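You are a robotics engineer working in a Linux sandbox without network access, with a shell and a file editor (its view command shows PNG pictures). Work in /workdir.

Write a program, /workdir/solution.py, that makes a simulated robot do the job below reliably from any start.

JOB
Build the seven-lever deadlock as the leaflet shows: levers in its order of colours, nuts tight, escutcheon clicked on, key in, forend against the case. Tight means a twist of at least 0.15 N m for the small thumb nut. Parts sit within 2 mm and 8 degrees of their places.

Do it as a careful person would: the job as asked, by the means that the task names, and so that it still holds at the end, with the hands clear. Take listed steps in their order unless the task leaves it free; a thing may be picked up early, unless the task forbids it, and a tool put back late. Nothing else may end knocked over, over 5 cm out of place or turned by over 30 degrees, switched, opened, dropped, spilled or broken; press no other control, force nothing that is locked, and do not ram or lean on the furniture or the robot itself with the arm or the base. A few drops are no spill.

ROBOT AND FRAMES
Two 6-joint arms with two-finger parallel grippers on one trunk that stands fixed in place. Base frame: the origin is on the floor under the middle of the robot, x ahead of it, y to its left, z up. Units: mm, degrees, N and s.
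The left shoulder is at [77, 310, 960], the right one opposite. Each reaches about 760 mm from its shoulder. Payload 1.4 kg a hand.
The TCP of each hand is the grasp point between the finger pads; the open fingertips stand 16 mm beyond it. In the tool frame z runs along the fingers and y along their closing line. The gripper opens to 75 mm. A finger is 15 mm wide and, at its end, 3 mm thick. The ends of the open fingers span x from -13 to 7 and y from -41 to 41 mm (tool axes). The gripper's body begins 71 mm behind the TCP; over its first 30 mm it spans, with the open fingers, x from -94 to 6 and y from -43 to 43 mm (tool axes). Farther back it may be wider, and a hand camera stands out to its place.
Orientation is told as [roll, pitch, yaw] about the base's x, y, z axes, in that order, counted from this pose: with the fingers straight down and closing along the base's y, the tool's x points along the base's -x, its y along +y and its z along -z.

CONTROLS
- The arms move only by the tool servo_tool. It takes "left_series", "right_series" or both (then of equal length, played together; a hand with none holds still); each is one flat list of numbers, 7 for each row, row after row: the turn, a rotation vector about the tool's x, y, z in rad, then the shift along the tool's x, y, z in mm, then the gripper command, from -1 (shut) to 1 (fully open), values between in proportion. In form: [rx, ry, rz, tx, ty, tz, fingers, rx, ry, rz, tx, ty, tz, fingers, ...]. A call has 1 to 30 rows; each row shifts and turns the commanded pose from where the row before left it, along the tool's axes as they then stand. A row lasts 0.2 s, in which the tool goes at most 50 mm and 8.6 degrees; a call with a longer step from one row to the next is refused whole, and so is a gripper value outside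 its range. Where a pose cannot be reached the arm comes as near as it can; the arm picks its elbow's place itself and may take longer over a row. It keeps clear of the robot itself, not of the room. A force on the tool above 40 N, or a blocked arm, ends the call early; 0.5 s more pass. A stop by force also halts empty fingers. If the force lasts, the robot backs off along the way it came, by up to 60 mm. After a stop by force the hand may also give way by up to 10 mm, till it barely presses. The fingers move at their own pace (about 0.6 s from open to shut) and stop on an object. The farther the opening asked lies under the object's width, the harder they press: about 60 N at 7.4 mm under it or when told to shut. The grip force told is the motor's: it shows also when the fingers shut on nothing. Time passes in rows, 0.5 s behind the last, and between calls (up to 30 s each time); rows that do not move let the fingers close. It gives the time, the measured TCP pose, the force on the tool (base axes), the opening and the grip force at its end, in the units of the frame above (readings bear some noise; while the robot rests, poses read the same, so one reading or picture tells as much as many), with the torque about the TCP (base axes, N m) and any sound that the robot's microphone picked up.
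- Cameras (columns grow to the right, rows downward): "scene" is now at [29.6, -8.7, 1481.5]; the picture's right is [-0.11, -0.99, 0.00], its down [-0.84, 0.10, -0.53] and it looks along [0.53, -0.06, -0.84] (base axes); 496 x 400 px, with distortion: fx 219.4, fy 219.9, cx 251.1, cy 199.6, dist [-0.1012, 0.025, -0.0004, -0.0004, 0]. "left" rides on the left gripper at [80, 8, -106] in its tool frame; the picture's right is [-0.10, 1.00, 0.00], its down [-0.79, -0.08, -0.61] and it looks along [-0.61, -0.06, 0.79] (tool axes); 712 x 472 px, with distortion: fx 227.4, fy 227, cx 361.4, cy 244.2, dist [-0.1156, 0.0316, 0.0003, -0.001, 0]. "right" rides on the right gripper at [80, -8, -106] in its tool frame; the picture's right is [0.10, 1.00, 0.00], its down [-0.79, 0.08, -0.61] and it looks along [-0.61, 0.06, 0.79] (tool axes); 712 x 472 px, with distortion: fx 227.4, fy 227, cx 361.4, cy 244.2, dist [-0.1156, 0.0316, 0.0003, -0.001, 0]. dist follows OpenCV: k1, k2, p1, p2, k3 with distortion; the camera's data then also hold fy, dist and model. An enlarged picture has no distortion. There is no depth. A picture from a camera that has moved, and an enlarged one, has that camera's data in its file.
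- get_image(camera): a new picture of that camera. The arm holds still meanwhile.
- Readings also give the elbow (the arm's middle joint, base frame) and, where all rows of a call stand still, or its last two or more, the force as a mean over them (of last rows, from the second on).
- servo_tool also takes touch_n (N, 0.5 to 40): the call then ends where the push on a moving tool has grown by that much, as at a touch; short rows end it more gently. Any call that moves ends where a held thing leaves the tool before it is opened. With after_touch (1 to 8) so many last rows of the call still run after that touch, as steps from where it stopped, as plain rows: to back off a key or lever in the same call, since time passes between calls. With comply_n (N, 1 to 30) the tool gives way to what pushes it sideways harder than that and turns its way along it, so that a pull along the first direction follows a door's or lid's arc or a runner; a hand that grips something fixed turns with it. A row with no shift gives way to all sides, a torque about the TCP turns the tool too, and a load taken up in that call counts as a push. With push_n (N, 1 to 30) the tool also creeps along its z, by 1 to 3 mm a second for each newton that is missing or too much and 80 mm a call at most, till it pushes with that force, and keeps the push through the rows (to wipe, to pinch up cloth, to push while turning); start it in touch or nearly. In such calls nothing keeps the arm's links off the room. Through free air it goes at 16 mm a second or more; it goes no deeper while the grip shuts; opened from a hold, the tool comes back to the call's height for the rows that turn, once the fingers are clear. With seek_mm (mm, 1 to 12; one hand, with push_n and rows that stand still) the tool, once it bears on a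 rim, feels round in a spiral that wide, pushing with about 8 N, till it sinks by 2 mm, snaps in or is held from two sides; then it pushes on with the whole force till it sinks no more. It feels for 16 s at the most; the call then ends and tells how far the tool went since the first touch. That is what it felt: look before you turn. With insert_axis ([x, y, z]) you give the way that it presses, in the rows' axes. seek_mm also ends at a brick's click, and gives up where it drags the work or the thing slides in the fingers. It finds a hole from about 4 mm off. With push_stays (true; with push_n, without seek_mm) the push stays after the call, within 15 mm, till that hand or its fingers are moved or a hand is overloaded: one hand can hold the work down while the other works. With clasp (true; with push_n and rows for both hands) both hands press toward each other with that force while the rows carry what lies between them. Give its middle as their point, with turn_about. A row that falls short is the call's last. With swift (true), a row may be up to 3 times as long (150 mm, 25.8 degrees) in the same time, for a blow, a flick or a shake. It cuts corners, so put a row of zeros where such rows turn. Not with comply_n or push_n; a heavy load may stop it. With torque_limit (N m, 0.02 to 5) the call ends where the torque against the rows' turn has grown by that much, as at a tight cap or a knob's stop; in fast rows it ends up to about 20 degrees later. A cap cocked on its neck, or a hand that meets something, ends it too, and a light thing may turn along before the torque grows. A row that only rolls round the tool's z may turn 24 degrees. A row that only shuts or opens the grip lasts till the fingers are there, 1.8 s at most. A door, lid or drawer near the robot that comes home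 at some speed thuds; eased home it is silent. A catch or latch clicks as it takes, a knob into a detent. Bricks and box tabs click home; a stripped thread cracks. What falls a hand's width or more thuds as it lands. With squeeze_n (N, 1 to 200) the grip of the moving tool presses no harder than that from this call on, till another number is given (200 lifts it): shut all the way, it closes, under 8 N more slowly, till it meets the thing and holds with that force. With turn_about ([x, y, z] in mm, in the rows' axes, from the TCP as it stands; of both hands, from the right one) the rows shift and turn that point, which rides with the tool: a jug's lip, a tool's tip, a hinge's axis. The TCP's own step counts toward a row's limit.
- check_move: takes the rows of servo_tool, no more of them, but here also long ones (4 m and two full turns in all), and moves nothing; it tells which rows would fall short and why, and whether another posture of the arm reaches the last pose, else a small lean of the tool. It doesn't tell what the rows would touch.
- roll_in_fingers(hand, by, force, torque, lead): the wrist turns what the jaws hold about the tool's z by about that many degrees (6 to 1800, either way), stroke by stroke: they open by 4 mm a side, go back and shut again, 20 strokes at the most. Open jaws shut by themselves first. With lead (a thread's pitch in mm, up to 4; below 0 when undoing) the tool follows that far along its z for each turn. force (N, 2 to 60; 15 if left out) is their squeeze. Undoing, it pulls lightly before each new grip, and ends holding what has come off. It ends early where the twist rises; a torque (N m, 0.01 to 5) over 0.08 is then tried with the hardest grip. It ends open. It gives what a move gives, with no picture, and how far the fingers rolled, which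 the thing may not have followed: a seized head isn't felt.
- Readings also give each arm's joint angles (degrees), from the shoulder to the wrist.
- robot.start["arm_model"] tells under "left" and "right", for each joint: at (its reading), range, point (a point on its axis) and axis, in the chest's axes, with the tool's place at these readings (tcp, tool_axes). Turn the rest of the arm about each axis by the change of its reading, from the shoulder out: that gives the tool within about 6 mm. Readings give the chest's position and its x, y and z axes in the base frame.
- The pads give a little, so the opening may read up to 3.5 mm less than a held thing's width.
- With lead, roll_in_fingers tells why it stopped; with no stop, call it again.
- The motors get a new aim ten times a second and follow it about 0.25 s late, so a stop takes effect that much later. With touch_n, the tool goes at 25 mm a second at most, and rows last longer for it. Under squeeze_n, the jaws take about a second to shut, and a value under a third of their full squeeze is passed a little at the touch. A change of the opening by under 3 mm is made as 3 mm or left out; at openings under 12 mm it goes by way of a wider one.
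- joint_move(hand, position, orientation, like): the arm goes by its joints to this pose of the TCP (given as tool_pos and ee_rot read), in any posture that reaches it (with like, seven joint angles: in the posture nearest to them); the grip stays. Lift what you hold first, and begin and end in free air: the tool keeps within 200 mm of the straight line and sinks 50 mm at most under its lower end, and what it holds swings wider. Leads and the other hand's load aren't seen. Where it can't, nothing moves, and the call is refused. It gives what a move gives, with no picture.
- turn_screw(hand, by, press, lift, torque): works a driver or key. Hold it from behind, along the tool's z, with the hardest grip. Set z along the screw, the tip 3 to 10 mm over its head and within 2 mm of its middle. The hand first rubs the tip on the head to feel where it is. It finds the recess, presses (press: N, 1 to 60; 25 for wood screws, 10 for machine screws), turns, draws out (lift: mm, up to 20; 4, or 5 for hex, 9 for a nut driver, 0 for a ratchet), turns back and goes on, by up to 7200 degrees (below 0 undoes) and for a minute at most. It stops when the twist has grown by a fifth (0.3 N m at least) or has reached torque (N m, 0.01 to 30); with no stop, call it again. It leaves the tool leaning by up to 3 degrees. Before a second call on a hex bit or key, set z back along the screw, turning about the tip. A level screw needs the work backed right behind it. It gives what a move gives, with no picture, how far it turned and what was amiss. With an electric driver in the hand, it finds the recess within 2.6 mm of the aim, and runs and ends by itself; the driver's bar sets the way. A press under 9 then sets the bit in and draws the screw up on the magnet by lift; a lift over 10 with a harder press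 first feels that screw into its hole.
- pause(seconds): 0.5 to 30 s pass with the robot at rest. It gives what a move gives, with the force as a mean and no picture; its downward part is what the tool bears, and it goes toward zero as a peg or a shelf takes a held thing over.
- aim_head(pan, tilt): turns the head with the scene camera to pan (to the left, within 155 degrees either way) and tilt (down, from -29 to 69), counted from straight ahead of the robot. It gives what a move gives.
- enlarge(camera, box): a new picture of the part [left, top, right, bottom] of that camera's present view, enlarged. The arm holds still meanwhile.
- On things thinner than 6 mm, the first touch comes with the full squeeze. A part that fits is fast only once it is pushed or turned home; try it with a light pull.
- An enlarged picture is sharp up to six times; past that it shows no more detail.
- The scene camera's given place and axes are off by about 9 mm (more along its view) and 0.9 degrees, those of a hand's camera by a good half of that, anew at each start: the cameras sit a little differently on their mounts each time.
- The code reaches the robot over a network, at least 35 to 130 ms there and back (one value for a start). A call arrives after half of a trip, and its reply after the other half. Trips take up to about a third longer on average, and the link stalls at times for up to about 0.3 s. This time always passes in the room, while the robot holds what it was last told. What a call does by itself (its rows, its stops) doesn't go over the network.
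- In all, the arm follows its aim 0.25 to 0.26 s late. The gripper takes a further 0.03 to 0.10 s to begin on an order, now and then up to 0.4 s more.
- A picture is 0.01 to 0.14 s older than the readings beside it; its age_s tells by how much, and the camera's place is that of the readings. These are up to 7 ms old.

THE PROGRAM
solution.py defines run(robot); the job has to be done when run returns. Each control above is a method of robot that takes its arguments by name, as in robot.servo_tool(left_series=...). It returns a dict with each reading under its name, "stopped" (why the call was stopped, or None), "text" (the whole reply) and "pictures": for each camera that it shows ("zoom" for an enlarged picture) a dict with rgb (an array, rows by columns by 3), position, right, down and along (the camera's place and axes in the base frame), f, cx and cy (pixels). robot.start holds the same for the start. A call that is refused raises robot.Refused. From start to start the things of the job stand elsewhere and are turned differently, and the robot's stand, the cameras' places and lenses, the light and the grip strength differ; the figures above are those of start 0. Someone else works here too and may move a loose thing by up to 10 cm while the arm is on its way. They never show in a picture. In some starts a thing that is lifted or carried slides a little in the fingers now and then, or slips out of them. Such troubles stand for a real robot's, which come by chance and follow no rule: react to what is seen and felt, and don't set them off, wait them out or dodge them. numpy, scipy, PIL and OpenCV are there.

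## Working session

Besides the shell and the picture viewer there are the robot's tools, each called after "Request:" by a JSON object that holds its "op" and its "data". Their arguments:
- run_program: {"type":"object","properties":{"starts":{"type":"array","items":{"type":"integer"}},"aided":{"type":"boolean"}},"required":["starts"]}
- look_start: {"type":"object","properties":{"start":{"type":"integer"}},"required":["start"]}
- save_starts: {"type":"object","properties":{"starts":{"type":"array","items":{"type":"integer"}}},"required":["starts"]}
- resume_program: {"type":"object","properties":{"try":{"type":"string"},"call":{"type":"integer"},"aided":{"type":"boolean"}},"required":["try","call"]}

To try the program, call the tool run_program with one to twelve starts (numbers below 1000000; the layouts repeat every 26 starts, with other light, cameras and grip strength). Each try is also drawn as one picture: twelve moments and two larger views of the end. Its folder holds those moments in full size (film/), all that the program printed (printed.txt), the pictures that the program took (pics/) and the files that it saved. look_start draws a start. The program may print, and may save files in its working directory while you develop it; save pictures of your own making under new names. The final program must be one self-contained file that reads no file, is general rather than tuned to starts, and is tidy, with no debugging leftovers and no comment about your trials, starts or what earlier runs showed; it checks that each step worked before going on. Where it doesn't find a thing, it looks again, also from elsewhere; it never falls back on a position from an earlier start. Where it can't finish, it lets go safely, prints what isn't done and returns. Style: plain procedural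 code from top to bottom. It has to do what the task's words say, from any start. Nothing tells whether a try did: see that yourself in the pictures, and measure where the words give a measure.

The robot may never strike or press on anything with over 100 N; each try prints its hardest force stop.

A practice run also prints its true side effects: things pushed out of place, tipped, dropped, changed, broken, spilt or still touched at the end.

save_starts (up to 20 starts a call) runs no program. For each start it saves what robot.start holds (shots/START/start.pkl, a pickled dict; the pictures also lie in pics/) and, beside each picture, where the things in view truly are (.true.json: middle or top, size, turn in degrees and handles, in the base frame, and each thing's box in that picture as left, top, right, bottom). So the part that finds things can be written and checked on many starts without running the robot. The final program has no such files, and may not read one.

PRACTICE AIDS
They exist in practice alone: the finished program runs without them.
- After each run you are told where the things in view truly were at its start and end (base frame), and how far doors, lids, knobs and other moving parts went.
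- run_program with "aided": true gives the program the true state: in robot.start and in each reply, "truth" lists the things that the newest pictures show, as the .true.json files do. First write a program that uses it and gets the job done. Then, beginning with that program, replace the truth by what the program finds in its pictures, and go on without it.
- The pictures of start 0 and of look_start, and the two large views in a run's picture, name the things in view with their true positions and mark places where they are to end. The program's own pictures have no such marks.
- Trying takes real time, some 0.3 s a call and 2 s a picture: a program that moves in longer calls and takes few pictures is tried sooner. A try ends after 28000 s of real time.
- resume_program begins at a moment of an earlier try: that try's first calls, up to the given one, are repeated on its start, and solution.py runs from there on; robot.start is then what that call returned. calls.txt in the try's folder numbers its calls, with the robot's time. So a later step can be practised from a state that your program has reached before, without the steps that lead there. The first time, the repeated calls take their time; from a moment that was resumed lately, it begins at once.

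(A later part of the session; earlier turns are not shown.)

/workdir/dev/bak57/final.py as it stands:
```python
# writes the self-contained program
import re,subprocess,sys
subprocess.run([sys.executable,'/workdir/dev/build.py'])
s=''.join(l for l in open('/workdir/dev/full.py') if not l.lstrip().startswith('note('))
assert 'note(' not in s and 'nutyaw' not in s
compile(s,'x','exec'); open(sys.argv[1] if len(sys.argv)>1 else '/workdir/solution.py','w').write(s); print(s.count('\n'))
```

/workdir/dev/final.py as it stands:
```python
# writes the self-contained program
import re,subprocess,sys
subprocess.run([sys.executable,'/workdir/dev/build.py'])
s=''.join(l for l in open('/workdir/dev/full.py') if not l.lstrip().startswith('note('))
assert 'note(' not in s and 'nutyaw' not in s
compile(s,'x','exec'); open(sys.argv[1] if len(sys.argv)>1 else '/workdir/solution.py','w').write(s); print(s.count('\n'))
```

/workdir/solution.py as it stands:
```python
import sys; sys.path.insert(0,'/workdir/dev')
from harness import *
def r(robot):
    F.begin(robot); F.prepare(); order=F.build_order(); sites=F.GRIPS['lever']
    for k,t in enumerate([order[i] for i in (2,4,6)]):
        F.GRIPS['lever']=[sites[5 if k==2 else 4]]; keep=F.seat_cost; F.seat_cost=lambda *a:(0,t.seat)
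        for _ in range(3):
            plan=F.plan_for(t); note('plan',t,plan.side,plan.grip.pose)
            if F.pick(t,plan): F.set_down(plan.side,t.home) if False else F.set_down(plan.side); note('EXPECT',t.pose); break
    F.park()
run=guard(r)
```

Request:
{"op": "run_program", "data": {"starts": [173], "aided": true}}

```text
start 173: the program ran to its end; ended at 173 s after 88 calls; force stops 0; side effects: none; picture: runs/087_start173/film.png
truly, at the start (base frame, mm): deadlock slide middle [279.0, -132.0, 751.0], turned -105.0 degrees; key guide middle [599.0, -339.0, 751.0], turned -63.0 degrees; deadlock lever middle [403.0, 146.0, 759.0], turned 174.0 degrees; deadlock lever middle [520.0, 232.0, 759.0], turned 169.0 degrees; deadlock lever middle [419.0, 261.0, 759.0], turned 173.0 degrees; deadlock lever middle [505.0, 117.0, 759.0], turned 175.0 degrees; deadlock lever middle [395.0, 89.0, 759.0], turned 169.0 degrees; deadlock lever middle [411.0, 204.0, 759.0], turned 173.0 degrees; deadlock lever middle [513.0, 174.0, 759.0], turned 175.0 degrees; deadlock cover middle [457.0, -216.0, 760.0], turned -80.0 degrees; deadlock key middle [575.0, -166.0, 781.0], turned -74.0 degrees; deadlock forend middle [615.0, -417.0, 763.0], turned -53.0 degrees; small thumb nut middle [444.0, -386.0, 745.0], turned -165.0 degrees; small thumb nut middle [514.0, -425.0, 745.0], turned 90.0 degrees; keyhole escutcheon middle [559.0, -251.0, 746.0], turned -86.0 degrees; cover rest middle [457.0, -216.0, 749.0], turned -80.0 degrees
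truly, at the end (base frame, mm): deadlock slide middle [279.0, -132.0, 751.0], turned -105.0 degrees; key guide middle [599.0, -339.0, 751.0], turned -63.0 degrees; deadlock lever middle [368.0, -26.0, 741.0], turned 32.0 degrees; deadlock lever middle [520.0, 232.0, 759.0], turned 169.0 degrees; deadlock lever middle [369.0, -116.0, 741.0], turned -134.0 degrees; deadlock lever middle [505.0, 117.0, 759.0], turned 175.0 degrees; deadlock lever middle [395.0, 89.0, 759.0], turned 169.0 degrees; deadlock lever middle [411.0, 204.0, 759.0], turned 173.0 degrees; deadlock lever middle [513.0, 174.0, 759.0], turned 175.0 degrees; deadlock cover middle [457.0, -216.0, 760.0], turned -80.0 degrees; deadlock key middle [575.0, -166.0, 781.0], turned -74.0 degrees; deadlock forend middle [615.0, -417.0, 763.0], turned -53.0 degrees; small thumb nut middle [444.0, -386.0, 745.0], turned -165.0 degrees; small thumb nut middle [514.0, -425.0, 745.0], turned 90.0 degrees; keyhole escutcheon middle [559.0, -251.0, 746.0], turned -86.0 degrees; cover rest middle [457.0, -216.0, 749.0], turned -80.0 degrees
Traceback (most recent call last):
  File "/workdir/dev/harness.py", line 72, in run
    try: f(robot)
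         ~^^^^^^^
  File "solution.py", line 8, in r
    plan=F.plan_for(t); note('plan',t,plan.side,plan.grip.pose)
                                      ^^^^^^^^^
AttributeError: 'NoneType' object has no attribute 'side'
```

```bash
grep -E "plan|gripped|in hand|set down|EXPECT|Error|SLIP|!" /workdir/runs/087_start173/log.txt | cut -c1-150
```

```text
53 90s v17 plan lever left [2.6 0.5 14.0|180.0 -0.0 0.0]
60 112s v18 gripped 23.00 23
62 113s v19 in hand lever 0.70 [-0.6 0.6 2.2|-0.1 -0.2 0.3]
67 127s v19 set down lever [-0.1 0.0 -1.2|-0.1 0.1 0.0]
70 131s v19 EXPECT [360.2 -29.9 740.0|0.0 0.0 30.0]
70 131s v19 plan lever left [2.6 0.5 14.0|180.0 -0.0 0.0]
76 144s v20 gripped 23.00 23
78 146s v21 in hand lever 0.76 [-1.5 0.6 1.7|0.1 -0.0 -0.0]
85 168s v21 set down lever [-0.5 -0.9 -3.0|0.1 0.1 0.1]
88 173s v21 EXPECT [361.3 -120.0 740.0|-0.0 -0.0 -135.0]
    plan=F.plan_for(t); note('plan',t,plan.side,plan.grip.pose)
AttributeError: 'NoneType' object has no attribute 'side'
```

```bash
cd /workdir && python3 dev/final.py && cp solution.py dev/final_088.py && wc solution.py && diff dev/final_086.py solution.py; python3 -c "import ast;ast.parse(open('/workdir/solution.py').read());print('ok')"
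```

```text
2556 lines
2524
  2524  17821 125993 solution.py
1465a1466
>     racks = [corners(shape, np.eye(4)).mean(0) for shape in S.stands if not len(shape["ends"])]
1468c1469
<         """Whether the pose is that of another part of the kind, shows another colour, or fits any straight edge or block."""
---
>         """Whether the pose is that of another part of the kind, shows another colour, or fits any straight edge, block or lever rack."""
1475a1477,1478
>         if thing.kind == "cover":
>             return any(np.linalg.norm((W[:3, 3] - rack)[:2]) < 38 for rack in racks)
1659c1662,1663
<     "lever": [(0, -2.5, -2, "x", 62, 0), (-8, 0, -2, "y", 24, 2), (23, 0, -2, "y", 24, 4), (-11, 0, 0.4, "y", 24, 3)],
---
>     "lever": [(0, -2.5, -2, "x", 62, 0), (-8, 0, -2, "y", 24, 2), (23, 0, -2, "y", 24, 4), (-11, 0, 0.4, "y", 24, 3),
>               (3, 0.5, -2, "y", 23, 7), (13, 0, -2, "y", 24, 7)],
ok
```

```bash
cd /workdir && grep -n "S.stands\|stands=" solution.py | head -20; sed -n 1455,1530p solution.py
```

```text
911:    shapes = [ROBOT, *S.stands, *[placed(WALL, t.pose) for t in of_kind("case")]]
1147:    quads = [shape["quads"] for shape in (ROBOT, *S.stands)] + [apply(t.pose, looks(t)["quads"]) for t in things]
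1364:    shapes = [placed(lock_shape(), of_kind("case")[0].pose), *[shape for shape in S.stands if len(shape["ends"])]]
1466:    racks = [corners(shape, np.eye(4)).mean(0) for shape in S.stands if not len(shape["ends"])]
1528:    quads = np.concatenate([shape["quads"] for shape in (ROBOT, *S.stands, *[placed(looks(t), t.pose) for t in near(middle, thing)])])
1576:        S.stands.append(placed(thing.stand, thing.pose))
1928:        S.stands.append(placed(thing.stand, thing.pose))
2443:    S.things, S.stands, S.clicks = [], [], 0
            add_missing(view, centre, half)


def lying_fits(view, thing, centre, half, tilts, guesses=()):
    """The poses in which a loose part may lie within half of centre, on the top or perched on something, the likeliest first."""
    C, maps, own = inv(view["pose"]), height_maps(thing, 6), surface(thing.shape["quads"], 3.0)
    top, known = maps["tight"], known_marks(view, thing)
    twins, leaflet = [C @ t.pose for t in of_kind(thing.kind) if t is not thing], of_kind("leaflet")[0]
    hide = np.concatenate([screens(view, []), 0.2 * apply(C @ leaflet.pose, block(-218, 218, -3, 305, -1, 0)["quads"])])
    around = centre + np.mgrid[-1:1:41j, -1:1:41j, 0:1].reshape(3, -1).T * np.r_[np.ones(2) * half + 30, 0]
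    highest = min(heights_at(top, around).max(), TABLE + RIM + COVER)
    racks = [corners(shape, np.eye(4)).mean(0) for shape in S.stands if not len(shape["ends"])]

    def misleads(W):
        """Whether the pose is that of another part of the kind, shows another colour, or fits any straight edge, block or lever rack."""
        T = C @ W
        middle = middle_of(thing, T)
        alike = [middle_of(thing, other) for other in twins if thing.kind == "nut" or abs(T[:3, 0] @ other[:3, 0]) > 0.98]
        side_on = abs(T[:3, 0 if thing.kind == "forend" else 2] @ middle) < 0.25 * np.linalg.norm(middle)
        tinge = thing.kind in CORE_SPOTS and thing.sure and colour_gaps([face_colour(view, T, CORE_SPOTS[thing.kind])], [thing.colour], 0)[0, 0]
        if thing.kind == "guide" and thing.sure and covered(W, "wide") > 0.4:
            return side_on or tinge > 0.02
        if thing.kind == "cover":
            return any(np.linalg.norm((W[:3, 3] - rack)[:2]) < 38 for rack in racks)
        if thing.kind in ("lever", "forend") and side_on or thing.kind == "nut" and tinge > 0.3:
            return True
        return any(np.linalg.norm(middle * other[2] / middle[2] - other) < (11 if thing.kind == "nut" else 6) for other in alike)

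    def covered(W, kind="tight"):
        return np.mean(heights_at(maps[kind], apply(W, own)) > TABLE)

    def fit(W, rest, may_perch=True):
        shape, L = placed(looks(thing), rest), C @ W @ inv(rest)
        for perched in {covered(W, "wide") > 0, covered(W) > 0.4} & {False, may_perch}:
            sway = 12 if perched else 1
            T, score = refine(view, shape, L, L, (sway, sway, 5, 5, 5, 6), hide)
            P, shown = view["pose"] @ T, len(outline(view, shape, T, hide)[0])
            borne = abs(hover(top, apply(P @ rest, own))) < 10 if perched else abs(P[2, 3] - TABLE) < 11 and tilt_of(P) < 6
            if borne and score > least_score(thing) and shown_share(view, shape, T, hide) > 0.5 and not misleads(P @ rest):
                even = 1 if thing.kind == "cover" else evenness(view, shape, T, screens(view, near(P[:3, 3], thing)))
                worth = (score - 0.2 - 0.03 * perched) * np.sqrt(even * shown * T[2, 3] / view["f"])
                if even > 0.4 and weakest_share(view, shape, T, hide) > 0.55 * score and own_share(view, shape, T, hide, known) > 0.6 * score:
                    fits.append(SimpleNamespace(pose=P @ rest, score=score, perched=perched, worth=worth))

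    fits = []
    for W, z in product(guesses, (-5, 0, 5)):
        rest = rest_of(SimpleNamespace(kind=thing.kind, pose=W))
        for T in scan(view, placed(looks(thing), rest), C @ W @ inv(rest) @ flat(z=z), 12, 6, hide, 2):
            fit(view["pose"] @ T @ rest, rest)
    rests = RESTS[thing.kind][thing.kind == "key":None if thing.sure or thing.kind != "lever" else 1]
    bare = blanked(view, screens(view, [t for t in S.things if t is not thing]))
    for rest in rests:
        for T in scan(bare, placed(looks(thing), rest), C @ flat(*centre[:2], TABLE), half, 180):
            fit(view["pose"] @ T @ rest, rest, False)
    for rest, tilt in product(rests, tilts):
        Q, may_perch = pose(R=rot((*tilt, 0))) @ rest, thing.kind in ("lever", "nut") or is_squat(thing, rest)
        for height in np.arange(TABLE + 8 * any(tilt), highest + 8 if may_perch else TABLE + 1, 20 if any(tilt) else 17):
            poses = [view["pose"] @ T @ Q for T in scan(view, placed(looks(thing), Q), C @ flat(*centre[:2], height), half, 180, count=12)]
            poses = [W for W in poses if abs(hover(top, apply(W, own))) < 14 or height == TABLE and covered(W) < 0.4]
            for W in [W for W in poses if not misleads(W)][:3]:
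                fit(W, rest, may_perch)
    if fits:
        W = max(fits, key=lambda found: found.worth).pose
        middle, rest = pose(middle_of(thing, W)), rest_of(SimpleNamespace(kind=thing.kind, pose=W))
        for tilt in product((-8, 0, 8), repeat=2) if covered(W, "wide") and is_squat(thing, rest) else ():
            fit(middle @ pose(R=rot((*tilt, 0))) @ inv(middle) @ W, rest)
    return sorted(fits, key=lambda found: -found.worth)


def look_closely(thing, T):
    """A close view of a part that may lie at T, from another side than the last view; None where no hand can have one."""
    maps, spots, options = height_maps(), apply(T, surface(thing.shape["quads"], 5.0)), []
    middle, other_eye = middle_of(thing, T), eye(S.working or "scene")[:3, 3]
    quads = np.concatenate([shape["quads"] for shape in (ROBOT, *S.stands, *[placed(looks(t), t.pose) for t in near(middle, thing)])])
    for side, distance in product(SIGN, (55, 90, 220)):
        for q in viewpoints(side, np.r_[max(middle[0], 240), middle[1:]], maps, distance):
```

```bash
cd /workdir && grep -n "def corners" -A6 solution.py; grep -n "\.stand\b\|stand=" solution.py; grep -n "def stand_of" -A22 solution.py; grep -n "STANDS" solution.py
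```

```text
838:def corners(shape, T, margin=0.0):
839-    points = np.concatenate([shape["quads"].reshape(-1, 3), shape["ends"].reshape(-1, 3)])
840-    low, high = points.min(0) - margin, points.max(0) + margin
841-    return apply(T, [np.where([k & 1, k & 2, k & 4], high, low) for k in range(8)])
842-
843-
844-# ---------------------------------------------------------------- room for the hands
875:    return shape if thing.stand is None else join(shape, thing.stand)
912:    shapes += [placed(t.stand, t.pose) for t in S.things if t.stand is not None]
1121:        thing = SimpleNamespace(kind=kind, shape=SHAPES[kind], stand=stand, built=kind == "case", missed=[])
1213:    leaflet = SimpleNamespace(kind="leaflet", shape=SHAPES["leaflet"], stand=None, built=False, seen=T)
1365:    shapes += [placed(looks(t), t.pose) for t in S.things if t.stand is not None and t is not without]
1417:        T, score = fits[int(fits[-1][1] > fits[0][1] + 0.1 * (thing.stand is not None))]
1575:    if thing.stand is not None:
1576:        S.stands.append(placed(thing.stand, thing.pose))
1577:        thing.home, thing.stand = thing.pose, None
1927:    if thing.stand is not None:
1928:        S.stands.append(placed(thing.stand, thing.pose))
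1929:    S.held, thing.home, thing.stand = thing, thing.pose, None
2323:            if thing.stand is None:
364:STANDS = {
376:    "cover": STANDS["cover"][1],
1116:    height, stand = STANDS.get(kind, (0.0, None))
```

```bash
cd /workdir && sed -n 358,382p solution.py
```

```text
    "escutcheon": [*SIDES, (180, 0, 0)],
    "key": [*SIDES[2:], (87, 0, 0)],
    "forend": SIDES[2:],
}
RESTS = {kind: [np.eye(4)] + [resting(kind, turn) for turn in turns] for kind, turns in TUMBLES.items()}
# What some of the parts rest on at first, in the part's frame, and how high it holds them.
STANDS = {
    "lever": (18.0, plain(join(block(-29, 29, -31, 31, -18, -8), block(-20, -14, -31, 31, -8, 0), block(14, 20, -31, 31, -8, 0)))),
    "cover": (18.0, join(block(-35, 35, -27, 27, -18, -8), block(-35, 35, -17.9, -12.1, -8, 0), block(-35, 35, 12.1, 17.9, -8, 0))),
    "key": (6.0, socket(rect(-30, 30, -31.5, 24.5), 21.7, keyhole(0, 7, 3.6, -10.5))),
    "forend": (6.0, socket(rect(-22, 22, -52, 52), 7.8, rect(-5, 5, -48, 48))),
}
# Flat outlines by which each kind is searched for on the whole top.
MARKS = {
    "case": SHAPES["case"],
    "guide": solid(rect(-8, 8, -9, 9, 2), 21.5, 22, [keyhole(3.5, 6.5, 3.3, -7)]),
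    "slide": solid(rect(-53.5, 22.75, -10, 10), 3, TAIL, [rect(-49, -35.5, -3.5, 3.5)]),
    "lever": SHAPES["lever"],
    "cover": STANDS["cover"][1],
    "nut": solid(circle(0, 0, 20), 10.5, 11, [circle(0, 0, 5.4)]),
    "escutcheon": solid(rect(-10.8, 10.8, -13.3, 13.3, 6.7), 11.5, 12, [KEYHOLE]),
    "key": block(-30, 30, -31.5, 24.5, 21.2, 21.7),
    "forend": block(-22, 22, -52, 52, 7.3, 7.8),
}
# The guide stands loose in its pocket: the fingers keep out of this room round it.
```

Request:
{"op": "run_program", "data": {"starts": [178,180,183,185,187,188,189,190,191,194]}}

```text
start 178: the program ran to its end; ended at 1531 s after 654 calls; force stops 0; side effects: none; picture: runs/088_start178/film.png
truly, at the start (base frame, mm): deadlock slide middle [484.0, -106.0, 751.0], turned -137.0 degrees; key guide middle [284.0, -146.0, 751.0], turned -156.0 degrees; deadlock lever middle [235.0, 71.0, 759.0], turned -166.0 degrees; deadlock lever middle [415.0, 200.0, 759.0], turned 167.0 degrees; deadlock lever middle [211.0, 185.0, 759.0], turned -167.0 degrees; deadlock lever middle [395.0, 86.0, 759.0], turned 172.0 degrees; deadlock lever middle [247.0, 14.0, 759.0], turned -171.0 degrees; deadlock lever middle [223.0, 128.0, 759.0], turned -167.0 degrees; deadlock lever middle [405.0, 143.0, 759.0], turned 172.0 degrees; deadlock cover middle [253.0, -237.0, 760.0], turned -125.0 degrees; deadlock key middle [510.0, -285.0, 781.0], turned -80.0 degrees; deadlock forend middle [475.0, -414.0, 763.0], turned -95.0 degrees; small thumb nut middle [419.0, -264.0, 745.0], turned -110.0 degrees; small thumb nut middle [379.0, -452.0, 745.0], turned -155.0 degrees; keyhole escutcheon middle [439.0, -341.0, 746.0], turned 125.0 degrees; cover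 rest middle [253.0, -237.0, 749.0], turned -125.0 degrees
truly, at the end (base frame, mm): deadlock slide middle [395.0, -68.0, 776.0], turned -90.0 degrees; key guide middle [370.0, -51.0, 776.0], turned -90.0 degrees; deadlock lever middle [395.0, -46.0, 770.0], turned -91.0 degrees; deadlock lever middle [395.0, -46.0, 783.0], turned -91.0 degrees; deadlock lever middle [395.0, -46.0, 775.0], turned -90.0 degrees; deadlock lever middle [395.0, -46.0, 778.0], turned -90.0 degrees; deadlock lever middle [395.0, -46.0, 780.0], turned -90.0 degrees; deadlock lever middle [395.0, -46.0, 773.0], turned -91.0 degrees; deadlock lever middle [395.0, -46.0, 786.0], turned -91.0 degrees; deadlock cover middle [385.0, -55.0, 790.0], turned -90.0 degrees; deadlock key middle [374.0, -51.0, 800.0], turned -89.0 degrees; deadlock forend middle [384.0, -107.0, 775.0], turned -90.0 degrees; small thumb nut middle [369.0, -91.0, 798.0], turned 141.0 degrees; small thumb nut middle [368.0, -16.0, 798.0], turned 151.0 degrees; keyhole escutcheon middle [370.0, -51.0, 794.0], turned -89.0 degrees; forend stand middle [474.0, -414.0, 747.0], turned -95.0 degrees
The deadlock is built.

start 180: the program ran to its end; ended at 1577 s after 661 calls; force stops 0; side effects: none; picture: runs/088_start180/film.png
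truly, at the start (base frame, mm): deadlock slide middle [271.0, -121.0, 751.0], turned -123.0 degrees; key guide middle [297.0, -19.0, 751.0], turned -31.0 degrees; deadlock lever middle [321.0, 209.0, 759.0], turned -177.0 degrees; deadlock lever middle [448.0, 375.0, 759.0], turned 163.0 degrees; deadlock lever middle [318.0, 325.0, 759.0], turned -178.0 degrees; deadlock lever middle [420.0, 262.0, 759.0], turned 168.0 degrees; deadlock lever middle [322.0, 151.0, 759.0], turned 178.0 degrees; deadlock lever middle [319.0, 267.0, 759.0], turned -178.0 degrees; deadlock lever middle [434.0, 318.0, 759.0], turned 168.0 degrees; deadlock cover middle [503.0, -125.0, 760.0], turned -85.0 degrees; deadlock key middle [610.0, -133.0, 781.0], turned -82.0 degrees; deadlock forend middle [590.0, -254.0, 763.0], turned -117.0 degrees; small thumb nut middle [436.0, -149.0, 745.0], turned 24.0 degrees; small thumb nut middle [331.0, -306.0, 745.0], turned 64.0 degrees; keyhole escutcheon middle [453.0, -248.0, 746.0], turned -153.0 degrees; long lever rest middle [320.0, 238.0, 749.0], turned -89.0 degrees
truly, at the end (base frame, mm): deadlock slide middle [445.0, 31.0, 776.0], turned -90.0 degrees; key guide middle [420.0, 49.0, 776.0], turned -90.0 degrees; deadlock lever middle [446.0, 54.0, 770.0], turned -88.0 degrees; deadlock lever middle [444.0, 54.0, 783.0], turned -92.0 degrees; deadlock lever middle [444.0, 54.0, 775.0], turned -91.0 degrees; deadlock lever middle [445.0, 54.0, 786.0], turned -91.0 degrees; deadlock lever middle [445.0, 54.0, 780.0], turned -91.0 degrees; deadlock lever middle [444.0, 54.0, 773.0], turned -91.0 degrees; deadlock lever middle [444.0, 54.0, 778.0], turned -92.0 degrees; deadlock cover middle [435.0, 45.0, 790.0], turned -90.0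 degrees; deadlock key middle [424.0, 49.0, 800.0], turned -89.0 degrees; deadlock forend middle [435.0, -7.0, 774.0], turned -90.0 degrees; small thumb nut middle [419.0, 9.0, 798.0], turned -52.0 degrees; small thumb nut middle [418.0, 84.0, 798.0], turned 45.0 degrees; keyhole escutcheon middle [420.0, 49.0, 794.0], turned -90.0 degrees; latch plate middle [335.0, -611.0, 760.0], turned 3.0 degrees
The deadlock is built.

start 183: the program ran to its end; ended at 1604 s after 678 calls; force stops 0; side effects: none; picture: runs/088_start183/film.png
truly, at the start (base frame, mm): deadlock slide middle [279.0, -35.0, 751.0], turned -115.0 degrees; key guide middle [322.0, -162.0, 751.0], turned -164.0 degrees; deadlock lever middle [257.0, 197.0, 759.0], turned 171.0 degrees; deadlock lever middle [400.0, 341.0, 759.0], turned 164.0 degrees; deadlock lever middle [280.0, 311.0, 759.0], turned 170.0 degrees; deadlock lever middle [373.0, 229.0, 759.0], turned 169.0 degrees; deadlock lever middle [246.0, 140.0, 759.0], turned 166.0 degrees; deadlock lever middle [269.0, 254.0, 759.0], turned 170.0 degrees; deadlock lever middle [386.0, 285.0, 759.0], turned 169.0 degrees; deadlock cover middle [379.0, -76.0, 760.0], turned -109.0 degrees; deadlock key middle [554.0, -136.0, 781.0], turned -64.0 degrees; deadlock forend middle [498.0, -259.0, 763.0], turned -82.0 degrees; small thumb nut middle [329.0, -246.0, 745.0], turned 129.0 degrees; small thumb nut middle [483.0, -407.0, 745.0], turned -75.0 degrees; keyhole escutcheon middle [378.0, -249.0, 746.0], turned -114.0 degrees; long lever rest middle [263.0, 225.0, 749.0], turned -101.0 degrees
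truly, at the end (base frame, mm): deadlock slide middle [395.0, 31.0, 776.0], turned -90.0 degrees; key guide middle [370.0, 49.0, 776.0], turned -90.0 degrees; deadlock lever middle [394.0, 54.0, 770.0], turned -91.0 degrees; deadlock lever middle [395.0, 54.0, 783.0], turned -90.0 degrees; deadlock lever middle [395.0, 54.0, 775.0], turned -90.0 degrees; deadlock lever middle [396.0, 54.0, 778.0], turned -87.0 degrees; deadlock lever middle [395.0, 54.0, 780.0], turned -90.0 degrees; deadlock lever middle [395.0, 54.0, 773.0], turned -90.0 degrees; deadlock lever middle [394.0, 54.0, 786.0], turned -92.0 degrees; deadlock cover middle [385.0, 45.0, 790.0], turned -90.0 degrees; deadlock key middle [374.0, 50.0, 800.0], turned -90.0 degrees; deadlock forend middle [385.0, -7.0, 774.0], turned -90.0 degrees; small thumb nut middle [369.0, 9.0, 798.0], turned 57.0 degrees; small thumb nut middle [368.0, 84.0, 798.0], turned -131.0 degrees; keyhole escutcheon middle [370.0, 49.0, 794.0], turned -91.0 degrees; latch plate middle [285.0, -611.0, 760.0], turned 3.0 degrees
The lever slipped out of the fingers.
The deadlock is built.

start 185: the program ran to its end; ended at 1853 s after 754 calls; force stops 1, the hardest at 40 N; side effects: none; picture: runs/088_start185/film.png
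truly, at the start (base frame, mm): deadlock slide middle [252.0, -254.0, 751.0], turned -143.0 degrees; key guide middle [512.0, -21.0, 751.0], turned 20.0 degrees; deadlock lever middle [219.0, 117.0, 759.0], turned 163.0 degrees; deadlock lever middle [459.0, 173.0, 759.0], turned -164.0 degrees; deadlock lever middle [257.0, 226.0, 759.0], turned 162.0 degrees; deadlock lever middle [496.0, 63.0, 759.0], turned -159.0 degrees; deadlock lever middle [200.0, 62.0, 759.0], turned 158.0 degrees; deadlock lever middle [238.0, 171.0, 759.0], turned 162.0 degrees; deadlock lever middle [478.0, 118.0, 759.0], turned -159.0 degrees; deadlock cover middle [270.0, -60.0, 760.0], turned -102.0 degrees; deadlock key middle [517.0, -208.0, 781.0], turned -73.0 degrees; deadlock forend middle [511.0, -364.0, 763.0], turned -69.0 degrees; small thumb nut middle [393.0, -309.0, 745.0], turned 62.0 degrees; small thumb nut middle [256.0, -362.0, 745.0], turned 96.0 degrees; keyhole escutcheon middle [380.0, -225.0, 746.0], turned 31.0 degrees; long lever rest middle [229.0, 144.0, 749.0], turned -109.0 degrees
truly, at the end (base frame, mm): deadlock slide middle [395.0, -19.0, 776.0], turned -90.0 degrees; key guide middle [370.0, -1.0, 776.0], turned -90.0 degrees; deadlock lever middle [396.0, 4.0, 770.0], turned -89.0 degrees; deadlock lever middle [396.0, 4.0, 783.0], turned -88.0 degrees; deadlock lever middle [395.0, 4.0, 775.0], turned -90.0 degrees; deadlock lever middle [395.0, 4.0, 786.0], turned -91.0 degrees; deadlock lever middle [395.0, 4.0, 780.0], turned -90.0 degrees; deadlock lever middle [395.0, 4.0, 773.0], turned -90.0 degrees; deadlock lever middle [395.0, 4.0, 778.0], turned -90.0 degrees; deadlock cover middle [385.0, -5.0, 790.0], turned -90.0 degrees;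 deadlock key middle [374.0, -1.0, 800.0], turned -91.0 degrees; deadlock forend middle [385.0, -57.0, 774.0], turned -90.0 degrees; small thumb nut middle [369.0, -41.0, 798.0], turned -28.0 degrees; small thumb nut middle [368.0, 34.0, 798.0], turned 2.0 degrees; keyhole escutcheon middle [370.0, -1.0, 794.0], turned -91.0 degrees; latch plate middle [285.0, -661.0, 760.0], turned 3.0 degrees
The deadlock is built.

start 187: the program ran to its end; ended at 2096 s after 841 calls; force stops 0; side effects: none; picture: runs/088_start187/film.png
truly, at the start (base frame, mm): deadlock slide middle [385.0, -352.0, 751.0], turned 12.0 degrees; key guide middle [311.0, 86.0, 751.0], turned 134.0 degrees; deadlock lever middle [318.0, 354.0, 759.0], turned 166.0 degrees; deadlock lever middle [500.0, 363.0, 759.0], turned 175.0 degrees; deadlock lever middle [350.0, 466.0, 759.0], turned 165.0 degrees; deadlock lever middle [496.0, 247.0, 759.0], turned 180.0 degrees; deadlock lever middle [301.0, 299.0, 759.0], turned 161.0 degrees; deadlock lever middle [334.0, 410.0, 759.0], turned 165.0 degrees; deadlock lever middle [498.0, 305.0, 759.0], turned 180.0 degrees; deadlock cover middle [343.0, -68.0, 760.0], turned -67.0 degrees; deadlock key middle [529.0, -42.0, 781.0], turned -58.0 degrees; deadlock forend middle [668.0, -199.0, 763.0], turned -80.0 degrees; small thumb nut middle [228.0, -173.0, 745.0], turned 20.0 degrees; small thumb nut middle [522.0, -254.0, 745.0], turned -120.0 degrees; keyhole escutcheon middle [401.0, -196.0, 746.0], turned -95.0 degrees; cover rest middle [343.0, -68.0, 749.0], turned -67.0 degrees
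truly, at the end (base frame, mm): deadlock slide middle [445.0, 81.0, 776.0], turned -90.0 degrees; key guide middle [420.0, 99.0, 776.0], turned -90.0 degrees; deadlock lever middle [445.0, 104.0, 770.0], turned -91.0 degrees; deadlock lever middle [445.0, 104.0, 783.0], turned -91.0 degrees; deadlock lever middle [444.0, 104.0, 775.0], turned -91.0 degrees; deadlock lever middle [445.0, 104.0, 786.0], turned -91.0 degrees; deadlock lever middle [445.0, 104.0, 780.0], turned -91.0 degrees; deadlock lever middle [445.0, 104.0, 773.0], turned -90.0 degrees; deadlock lever middle [445.0, 104.0, 778.0], turned -91.0 degrees; deadlock cover middle [435.0, 95.0, 790.0], turned -90.0 degrees; deadlock key middle [424.0, 99.0, 800.0], turned -90.0 degrees; deadlock forend middle [434.0, 43.0, 774.0], turned -90.0 degrees; small thumb nut middle [419.0, 59.0, 798.0], turned 146.0 degrees; small thumb nut middle [418.0, 134.0, 798.0], turned -100.0 degrees; keyhole escutcheon middle [420.0, 99.0, 794.0], turned -90.0 degrees; long lever rest middle [326.0, 382.0, 749.0], turned -106.0 degrees
The lever slipped out of the fingers.
The deadlock is built.

start 188: the program ran to its end; ended at 1769 s after 520 calls; force stops 0; side effects: none; picture: runs/088_start188/film.png
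truly, at the start (base frame, mm): deadlock slide middle [378.0, -59.0, 751.0], turned 177.0 degrees; key guide middle [411.0, -152.0, 751.0], turned 67.0 degrees; deadlock lever middle [444.0, 153.0, 759.0], turned 178.0 degrees; deadlock lever middle [567.0, 252.0, 759.0], turned 179.0 degrees; deadlock lever middle [453.0, 269.0, 759.0], turned 177.0 degrees; deadlock lever middle [571.0, 136.0, 759.0], turned -176.0 degrees; deadlock lever middle [439.0, 96.0, 759.0], turned 173.0 degrees; deadlock lever middle [448.0, 211.0, 759.0], turned 177.0 degrees; deadlock lever middle [569.0, 194.0, 759.0], turned -176.0 degrees; deadlock cover middle [594.0, -179.0, 760.0], turned -104.0 degrees; deadlock key middle [664.0, -290.0, 781.0], turned -76.0 degrees; deadlock forend middle [639.0, -383.0, 763.0], turned -80.0 degrees; small thumb nut middle [436.0, -203.0, 745.0], turned 151.0 degrees; small thumb nut middle [491.0, -416.0, 745.0], turned -94.0 degrees; keyhole escutcheon middle [487.0, -193.0, 746.0], turned -112.0 degrees; cover rest middle [594.0, -179.0, 749.0], turned -104.0 degrees
truly, at the end (base frame, mm): deadlock slide middle [545.0, -69.0, 776.0], turned -90.0 degrees; key guide middle [520.0, -51.0, 776.0], turned -90.0 degrees; deadlock lever middle [546.0, -46.0, 770.0], turned -87.0 degrees; deadlock lever middle [545.0, -46.0, 775.0], turned -90.0 degrees; deadlock lever middle [545.0, -46.0, 778.0], turned -90.0 degrees; deadlock lever middle [545.0, -46.0, 780.0], turned -90.0 degrees; deadlock lever middle [544.0, -46.0, 773.0], turned -92.0 degrees; deadlock lever middle [545.0, -46.0, 786.0], turned -90.0 degrees; deadlock cover middle [604.0, -65.0, 747.0], turned -90.0 degrees; deadlock key middle [664.0, -290.0, 781.0], turned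 -76.0 degrees; deadlock forend middle [639.0, -383.0, 763.0], turned -80.0 degrees; small thumb nut middle [436.0, -203.0, 745.0], turned 151.0 degrees; small thumb nut middle [491.0, -416.0, 745.0], turned -94.0 degrees; keyhole escutcheon middle [487.0, -193.0, 746.0], turned -112.0 degrees; latch plate middle [435.0, -711.0, 760.0], turned 3.0 degrees; long lever rest middle [446.0, 182.0, 749.0], turned -94.0 degrees
The cover slipped out of the fingers.
Stopped: the cover is nowhere to be seen. Not done: cover, nut, nut, escutcheon, key, forend.

start 189: the program ran to its end; ended at 1762 s after 741 calls; force stops 0; side effects: none; picture: runs/088_start189/film.png
truly, at the start (base frame, mm): deadlock slide middle [266.0, -10.0, 751.0], turned 110.0 degrees; key guide middle [240.0, -375.0, 751.0], turned 112.0 degrees; deadlock lever middle [306.0, 253.0, 759.0], turned -171.0 degrees; deadlock lever middle [414.0, 186.0, 759.0], turned -156.0 degrees; deadlock lever middle [292.0, 368.0, 759.0], turned -172.0 degrees; deadlock lever middle [466.0, 82.0, 759.0], turned -151.0 degrees; deadlock lever middle [314.0, 195.0, 759.0], turned -176.0 degrees; deadlock lever middle [299.0, 310.0, 759.0], turned -172.0 degrees; deadlock lever middle [440.0, 134.0, 759.0], turned -151.0 degrees; deadlock cover middle [452.0, -110.0, 760.0], turned -63.0 degrees; deadlock key middle [474.0, -254.0, 781.0], turned -98.0 degrees; deadlock forend middle [600.0, -300.0, 763.0], turned -114.0 degrees; small thumb nut middle [317.0, -330.0, 745.0], turned -15.0 degrees; small thumb nut middle [390.0, -389.0, 745.0], turned 3.0 degrees; keyhole escutcheon middle [311.0, -185.0, 746.0], turned 106.0 degrees; short lever rest middle [440.0, 134.0, 749.0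], turned -63.0 degrees
truly, at the end (base frame, mm): deadlock slide middle [395.0, -19.0, 776.0], turned -90.0 degrees; key guide middle [370.0, -1.0, 776.0], turned -90.0 degrees; deadlock lever middle [396.0, 4.0, 770.0], turned -88.0 degrees; deadlock lever middle [395.0, 4.0, 773.0], turned -90.0 degrees; deadlock lever middle [395.0, 4.0, 775.0], turned -91.0 degrees; deadlock lever middle [394.0, 4.0, 778.0], turned -91.0 degrees; deadlock lever middle [396.0, 4.0, 780.0], turned -89.0 degrees; deadlock lever middle [395.0, 4.0, 783.0], turned -91.0 degrees; deadlock lever middle [395.0, 4.0, 786.0], turned -90.0 degrees; deadlock cover middle [385.0, -5.0, 790.0], turned -90.0 degrees; deadlock key middle [373.0, -1.0, 800.0], turned -90.0 degrees; deadlock forend middle [385.0, -57.0, 775.0], turned -90.0 degrees; small thumb nut middle [368.0, 34.0, 798.0], turned -86.0 degrees; small thumb nut middle [369.0, -41.0, 798.0], turned -90.0 degrees; keyhole escutcheon middle [370.0, -1.0, 794.0], turned -92.0 degrees; long lever rest middle [303.0, 282.0, 749.0], turned -83.0 degrees
The deadlock is built.

start 190: the program ran to its end; ended at 1651 s after 653 calls; force stops 0; side effects: none; picture: runs/088_start190/film.png
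truly, at the start (base frame, mm): deadlock slide middle [337.0, -119.0, 751.0], turned -170.0 degrees; key guide middle [579.0, -257.0, 751.0], turned -39.0 degrees; deadlock lever middle [304.0, 192.0, 759.0], turned 169.0 degrees; deadlock lever middle [452.0, 331.0, 759.0], turned -175.0 degrees; deadlock lever middle [330.0, 305.0, 759.0], turned 168.0 degrees; deadlock lever middle [469.0, 216.0, 759.0], turned -170.0 degrees; deadlock lever middle [291.0, 136.0, 759.0], turned 164.0 degrees; deadlock lever middle [317.0, 249.0, 759.0], turned 168.0 degrees; deadlock lever middle [461.0, 273.0, 759.0], turned -170.0 degrees; deadlock cover middle [463.0, -60.0, 760.0], turned -80.0 degrees; deadlock key middle [588.0, -83.0, 781.0], turned -71.0 degrees; deadlock forend middle [671.0, -296.0, 763.0], turned -112.0 degrees; small thumb nut middle [501.0, -304.0, 745.0], turned 143.0 degrees; small thumb nut middle [531.0, -398.0, 745.0], turned 9.0 degrees; keyhole escutcheon middle [391.0, -290.0, 746.0], turned -118.0 degrees; long lever rest middle [310.0, 221.0, 749.0], turned -103.0 degrees
truly, at the end (base frame, mm): deadlock slide middle [495.0, 31.0, 776.0], turned -91.0 degrees; key guide middle [470.0, 49.0, 776.0], turned -90.0 degrees; deadlock lever middle [496.0, 54.0, 770.0], turned -88.0 degrees; deadlock lever middle [494.0, 54.0, 783.0], turned -91.0 degrees; deadlock lever middle [495.0, 54.0, 775.0], turned -90.0 degrees; deadlock lever middle [495.0, 54.0, 778.0], turned -90.0 degrees; deadlock lever middle [495.0, 54.0, 780.0], turned -90.0 degrees; deadlock lever middle [494.0, 54.0, 773.0], turned -91.0 degrees; deadlock lever middle [495.0, 54.0, 786.0], turned -91.0 degrees; deadlock cover middle [485.0, 45.0, 790.0], turned -90.0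 degrees; deadlock key middle [474.0, 49.0, 800.0], turned -90.0 degrees; deadlock forend middle [484.0, -7.0, 774.0], turned -90.0 degrees; small thumb nut middle [468.0, 84.0, 798.0], turned -173.0 degrees; small thumb nut middle [469.0, 9.0, 798.0], turned 46.0 degrees; keyhole escutcheon middle [470.0, 49.0, 794.0], turned -90.0 degrees; latch plate middle [385.0, -611.0, 760.0], turned 3.0 degrees
The deadlock is built.

start 191: the program ran to its end; ended at 1731 s after 708 calls; force stops 0; side effects: none; picture: runs/088_start191/film.png
truly, at the start (base frame, mm): deadlock slide middle [319.0, -170.0, 751.0], turned -66.0 degrees; key guide middle [523.0, -289.0, 751.0], turned -171.0 degrees; deadlock lever middle [366.0, 157.0, 759.0], turned -153.0 degrees; deadlock lever middle [519.0, 290.0, 759.0], turned 174.0 degrees; deadlock lever middle [318.0, 263.0, 759.0], turned -154.0 degrees; deadlock lever middle [514.0, 174.0, 759.0], turned 179.0 degrees; deadlock lever middle [390.0, 104.0, 759.0], turned -158.0 degrees; deadlock lever middle [342.0, 210.0, 759.0], turned -154.0 degrees; deadlock lever middle [517.0, 232.0, 759.0], turned 179.0 degrees; deadlock cover middle [437.0, -159.0, 760.0], turned -103.0 degrees; deadlock key middle [567.0, -145.0, 781.0], turned -116.0 degrees; deadlock forend middle [528.0, -374.0, 763.0], turned -70.0 degrees; small thumb nut middle [300.0, -310.0, 745.0], turned -30.0 degrees; small thumb nut middle [413.0, -416.0, 745.0], turned 143.0 degrees; keyhole escutcheon middle [601.0, -262.0, 746.0], turned 58.0 degrees; long lever rest middle [354.0, 183.0, 749.0], turned -65.0 degrees
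truly, at the end (base frame, mm): deadlock slide middle [495.0, -19.0, 776.0], turned -90.0 degrees; key guide middle [470.0, -1.0, 776.0], turned -90.0 degrees; deadlock lever middle [496.0, 4.0, 770.0], turned -88.0 degrees; deadlock lever middle [495.0, 4.0, 783.0], turned -90.0 degrees; deadlock lever middle [495.0, 4.0, 775.0], turned -90.0 degrees; deadlock lever middle [495.0, 4.0, 786.0], turned -91.0 degrees; deadlock lever middle [495.0, 4.0, 780.0], turned -90.0 degrees; deadlock lever middle [495.0, 4.0, 773.0], turned -90.0 degrees; deadlock lever middle [494.0, 4.0, 778.0], turned -92.0 degrees; deadlock cover middle [485.0, -5.0, 790.0], turned -90.0 degrees; deadlock key middle [473.0, -1.0, 800.0], turned -90.0 degrees; deadlock forend middle [485.0, -57.0, 775.0], turned -90.0 degrees; small thumb nut middle [469.0, -41.0, 798.0], turned -128.0 degrees; small thumb nut middle [468.0, 34.0, 798.0], turned 143.0 degrees; keyhole escutcheon middle [470.0, -1.0, 794.0], turned -90.0 degrees; latch plate middle [385.0, -661.0, 760.0], turned 3.0 degrees
The deadlock is built.

start 194: the program ran to its end; ended at 1658 s after 692 calls; force stops 0; side effects: none; picture: runs/088_start194/film.png
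truly, at the start (base frame, mm): deadlock slide middle [339.0, 10.0, 751.0], turned -9.0 degrees; key guide middle [411.0, -115.0, 751.0], turned 145.0 degrees; deadlock lever middle [338.0, 283.0, 759.0], turned 165.0 degrees; deadlock lever middle [461.0, 329.0, 759.0], turned -172.0 degrees; deadlock lever middle [372.0, 394.0, 759.0], turned 164.0 degrees; deadlock lever middle [484.0, 215.0, 759.0], turned -167.0 degrees; deadlock lever middle [321.0, 228.0, 759.0], turned 160.0 degrees; deadlock lever middle [355.0, 338.0, 759.0], turned 164.0 degrees; deadlock lever middle [472.0, 272.0, 759.0], turned -167.0 degrees; deadlock cover middle [482.0, -126.0, 760.0], turned -94.0 degrees; deadlock key middle [566.0, -155.0, 781.0], turned -83.0 degrees; deadlock forend middle [684.0, -161.0, 763.0], turned -102.0 degrees; small thumb nut middle [359.0, -213.0, 745.0], turned -24.0 degrees; small thumb nut middle [530.0, -231.0, 745.0], turned 37.0 degrees; keyhole escutcheon middle [583.0, -243.0, 746.0], turned 175.0 degrees; latch plate middle [385.0, -611.0, 760.0], turned 3.0 degrees
truly, at the end (base frame, mm): deadlock slide middle [495.0, 31.0, 776.0], turned -90.0 degrees; key guide middle [470.0, 49.0, 776.0], turned -90.0 degrees; deadlock lever middle [494.0, 54.0, 770.0], turned -91.0 degrees; deadlock lever middle [495.0, 54.0, 783.0], turned -89.0 degrees; deadlock lever middle [496.0, 54.0, 775.0], turned -88.0 degrees; deadlock lever middle [495.0, 54.0, 778.0], turned -90.0 degrees; deadlock lever middle [495.0, 54.0, 780.0], turned -90.0 degrees; deadlock lever middle [494.0, 54.0, 773.0], turned -91.0 degrees; deadlock lever middle [495.0, 54.0, 786.0], turned -90.0 degrees; deadlock cover middle [485.0, 45.0, 790.0], turned -90.0 degrees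; deadlock key middle [474.0, 49.0, 800.0], turned -90.0 degrees; deadlock forend middle [485.0, -7.0, 774.0], turned -90.0 degrees; small thumb nut middle [469.0, 9.0, 798.0], turned -144.0 degrees; small thumb nut middle [468.0, 84.0, 798.0], turned 83.0 degrees; keyhole escutcheon middle [470.0, 49.0, 794.0], turned -91.0 degrees; long lever rest middle [346.0, 311.0, 749.0], turned -107.0 degrees
The deadlock is built.
```

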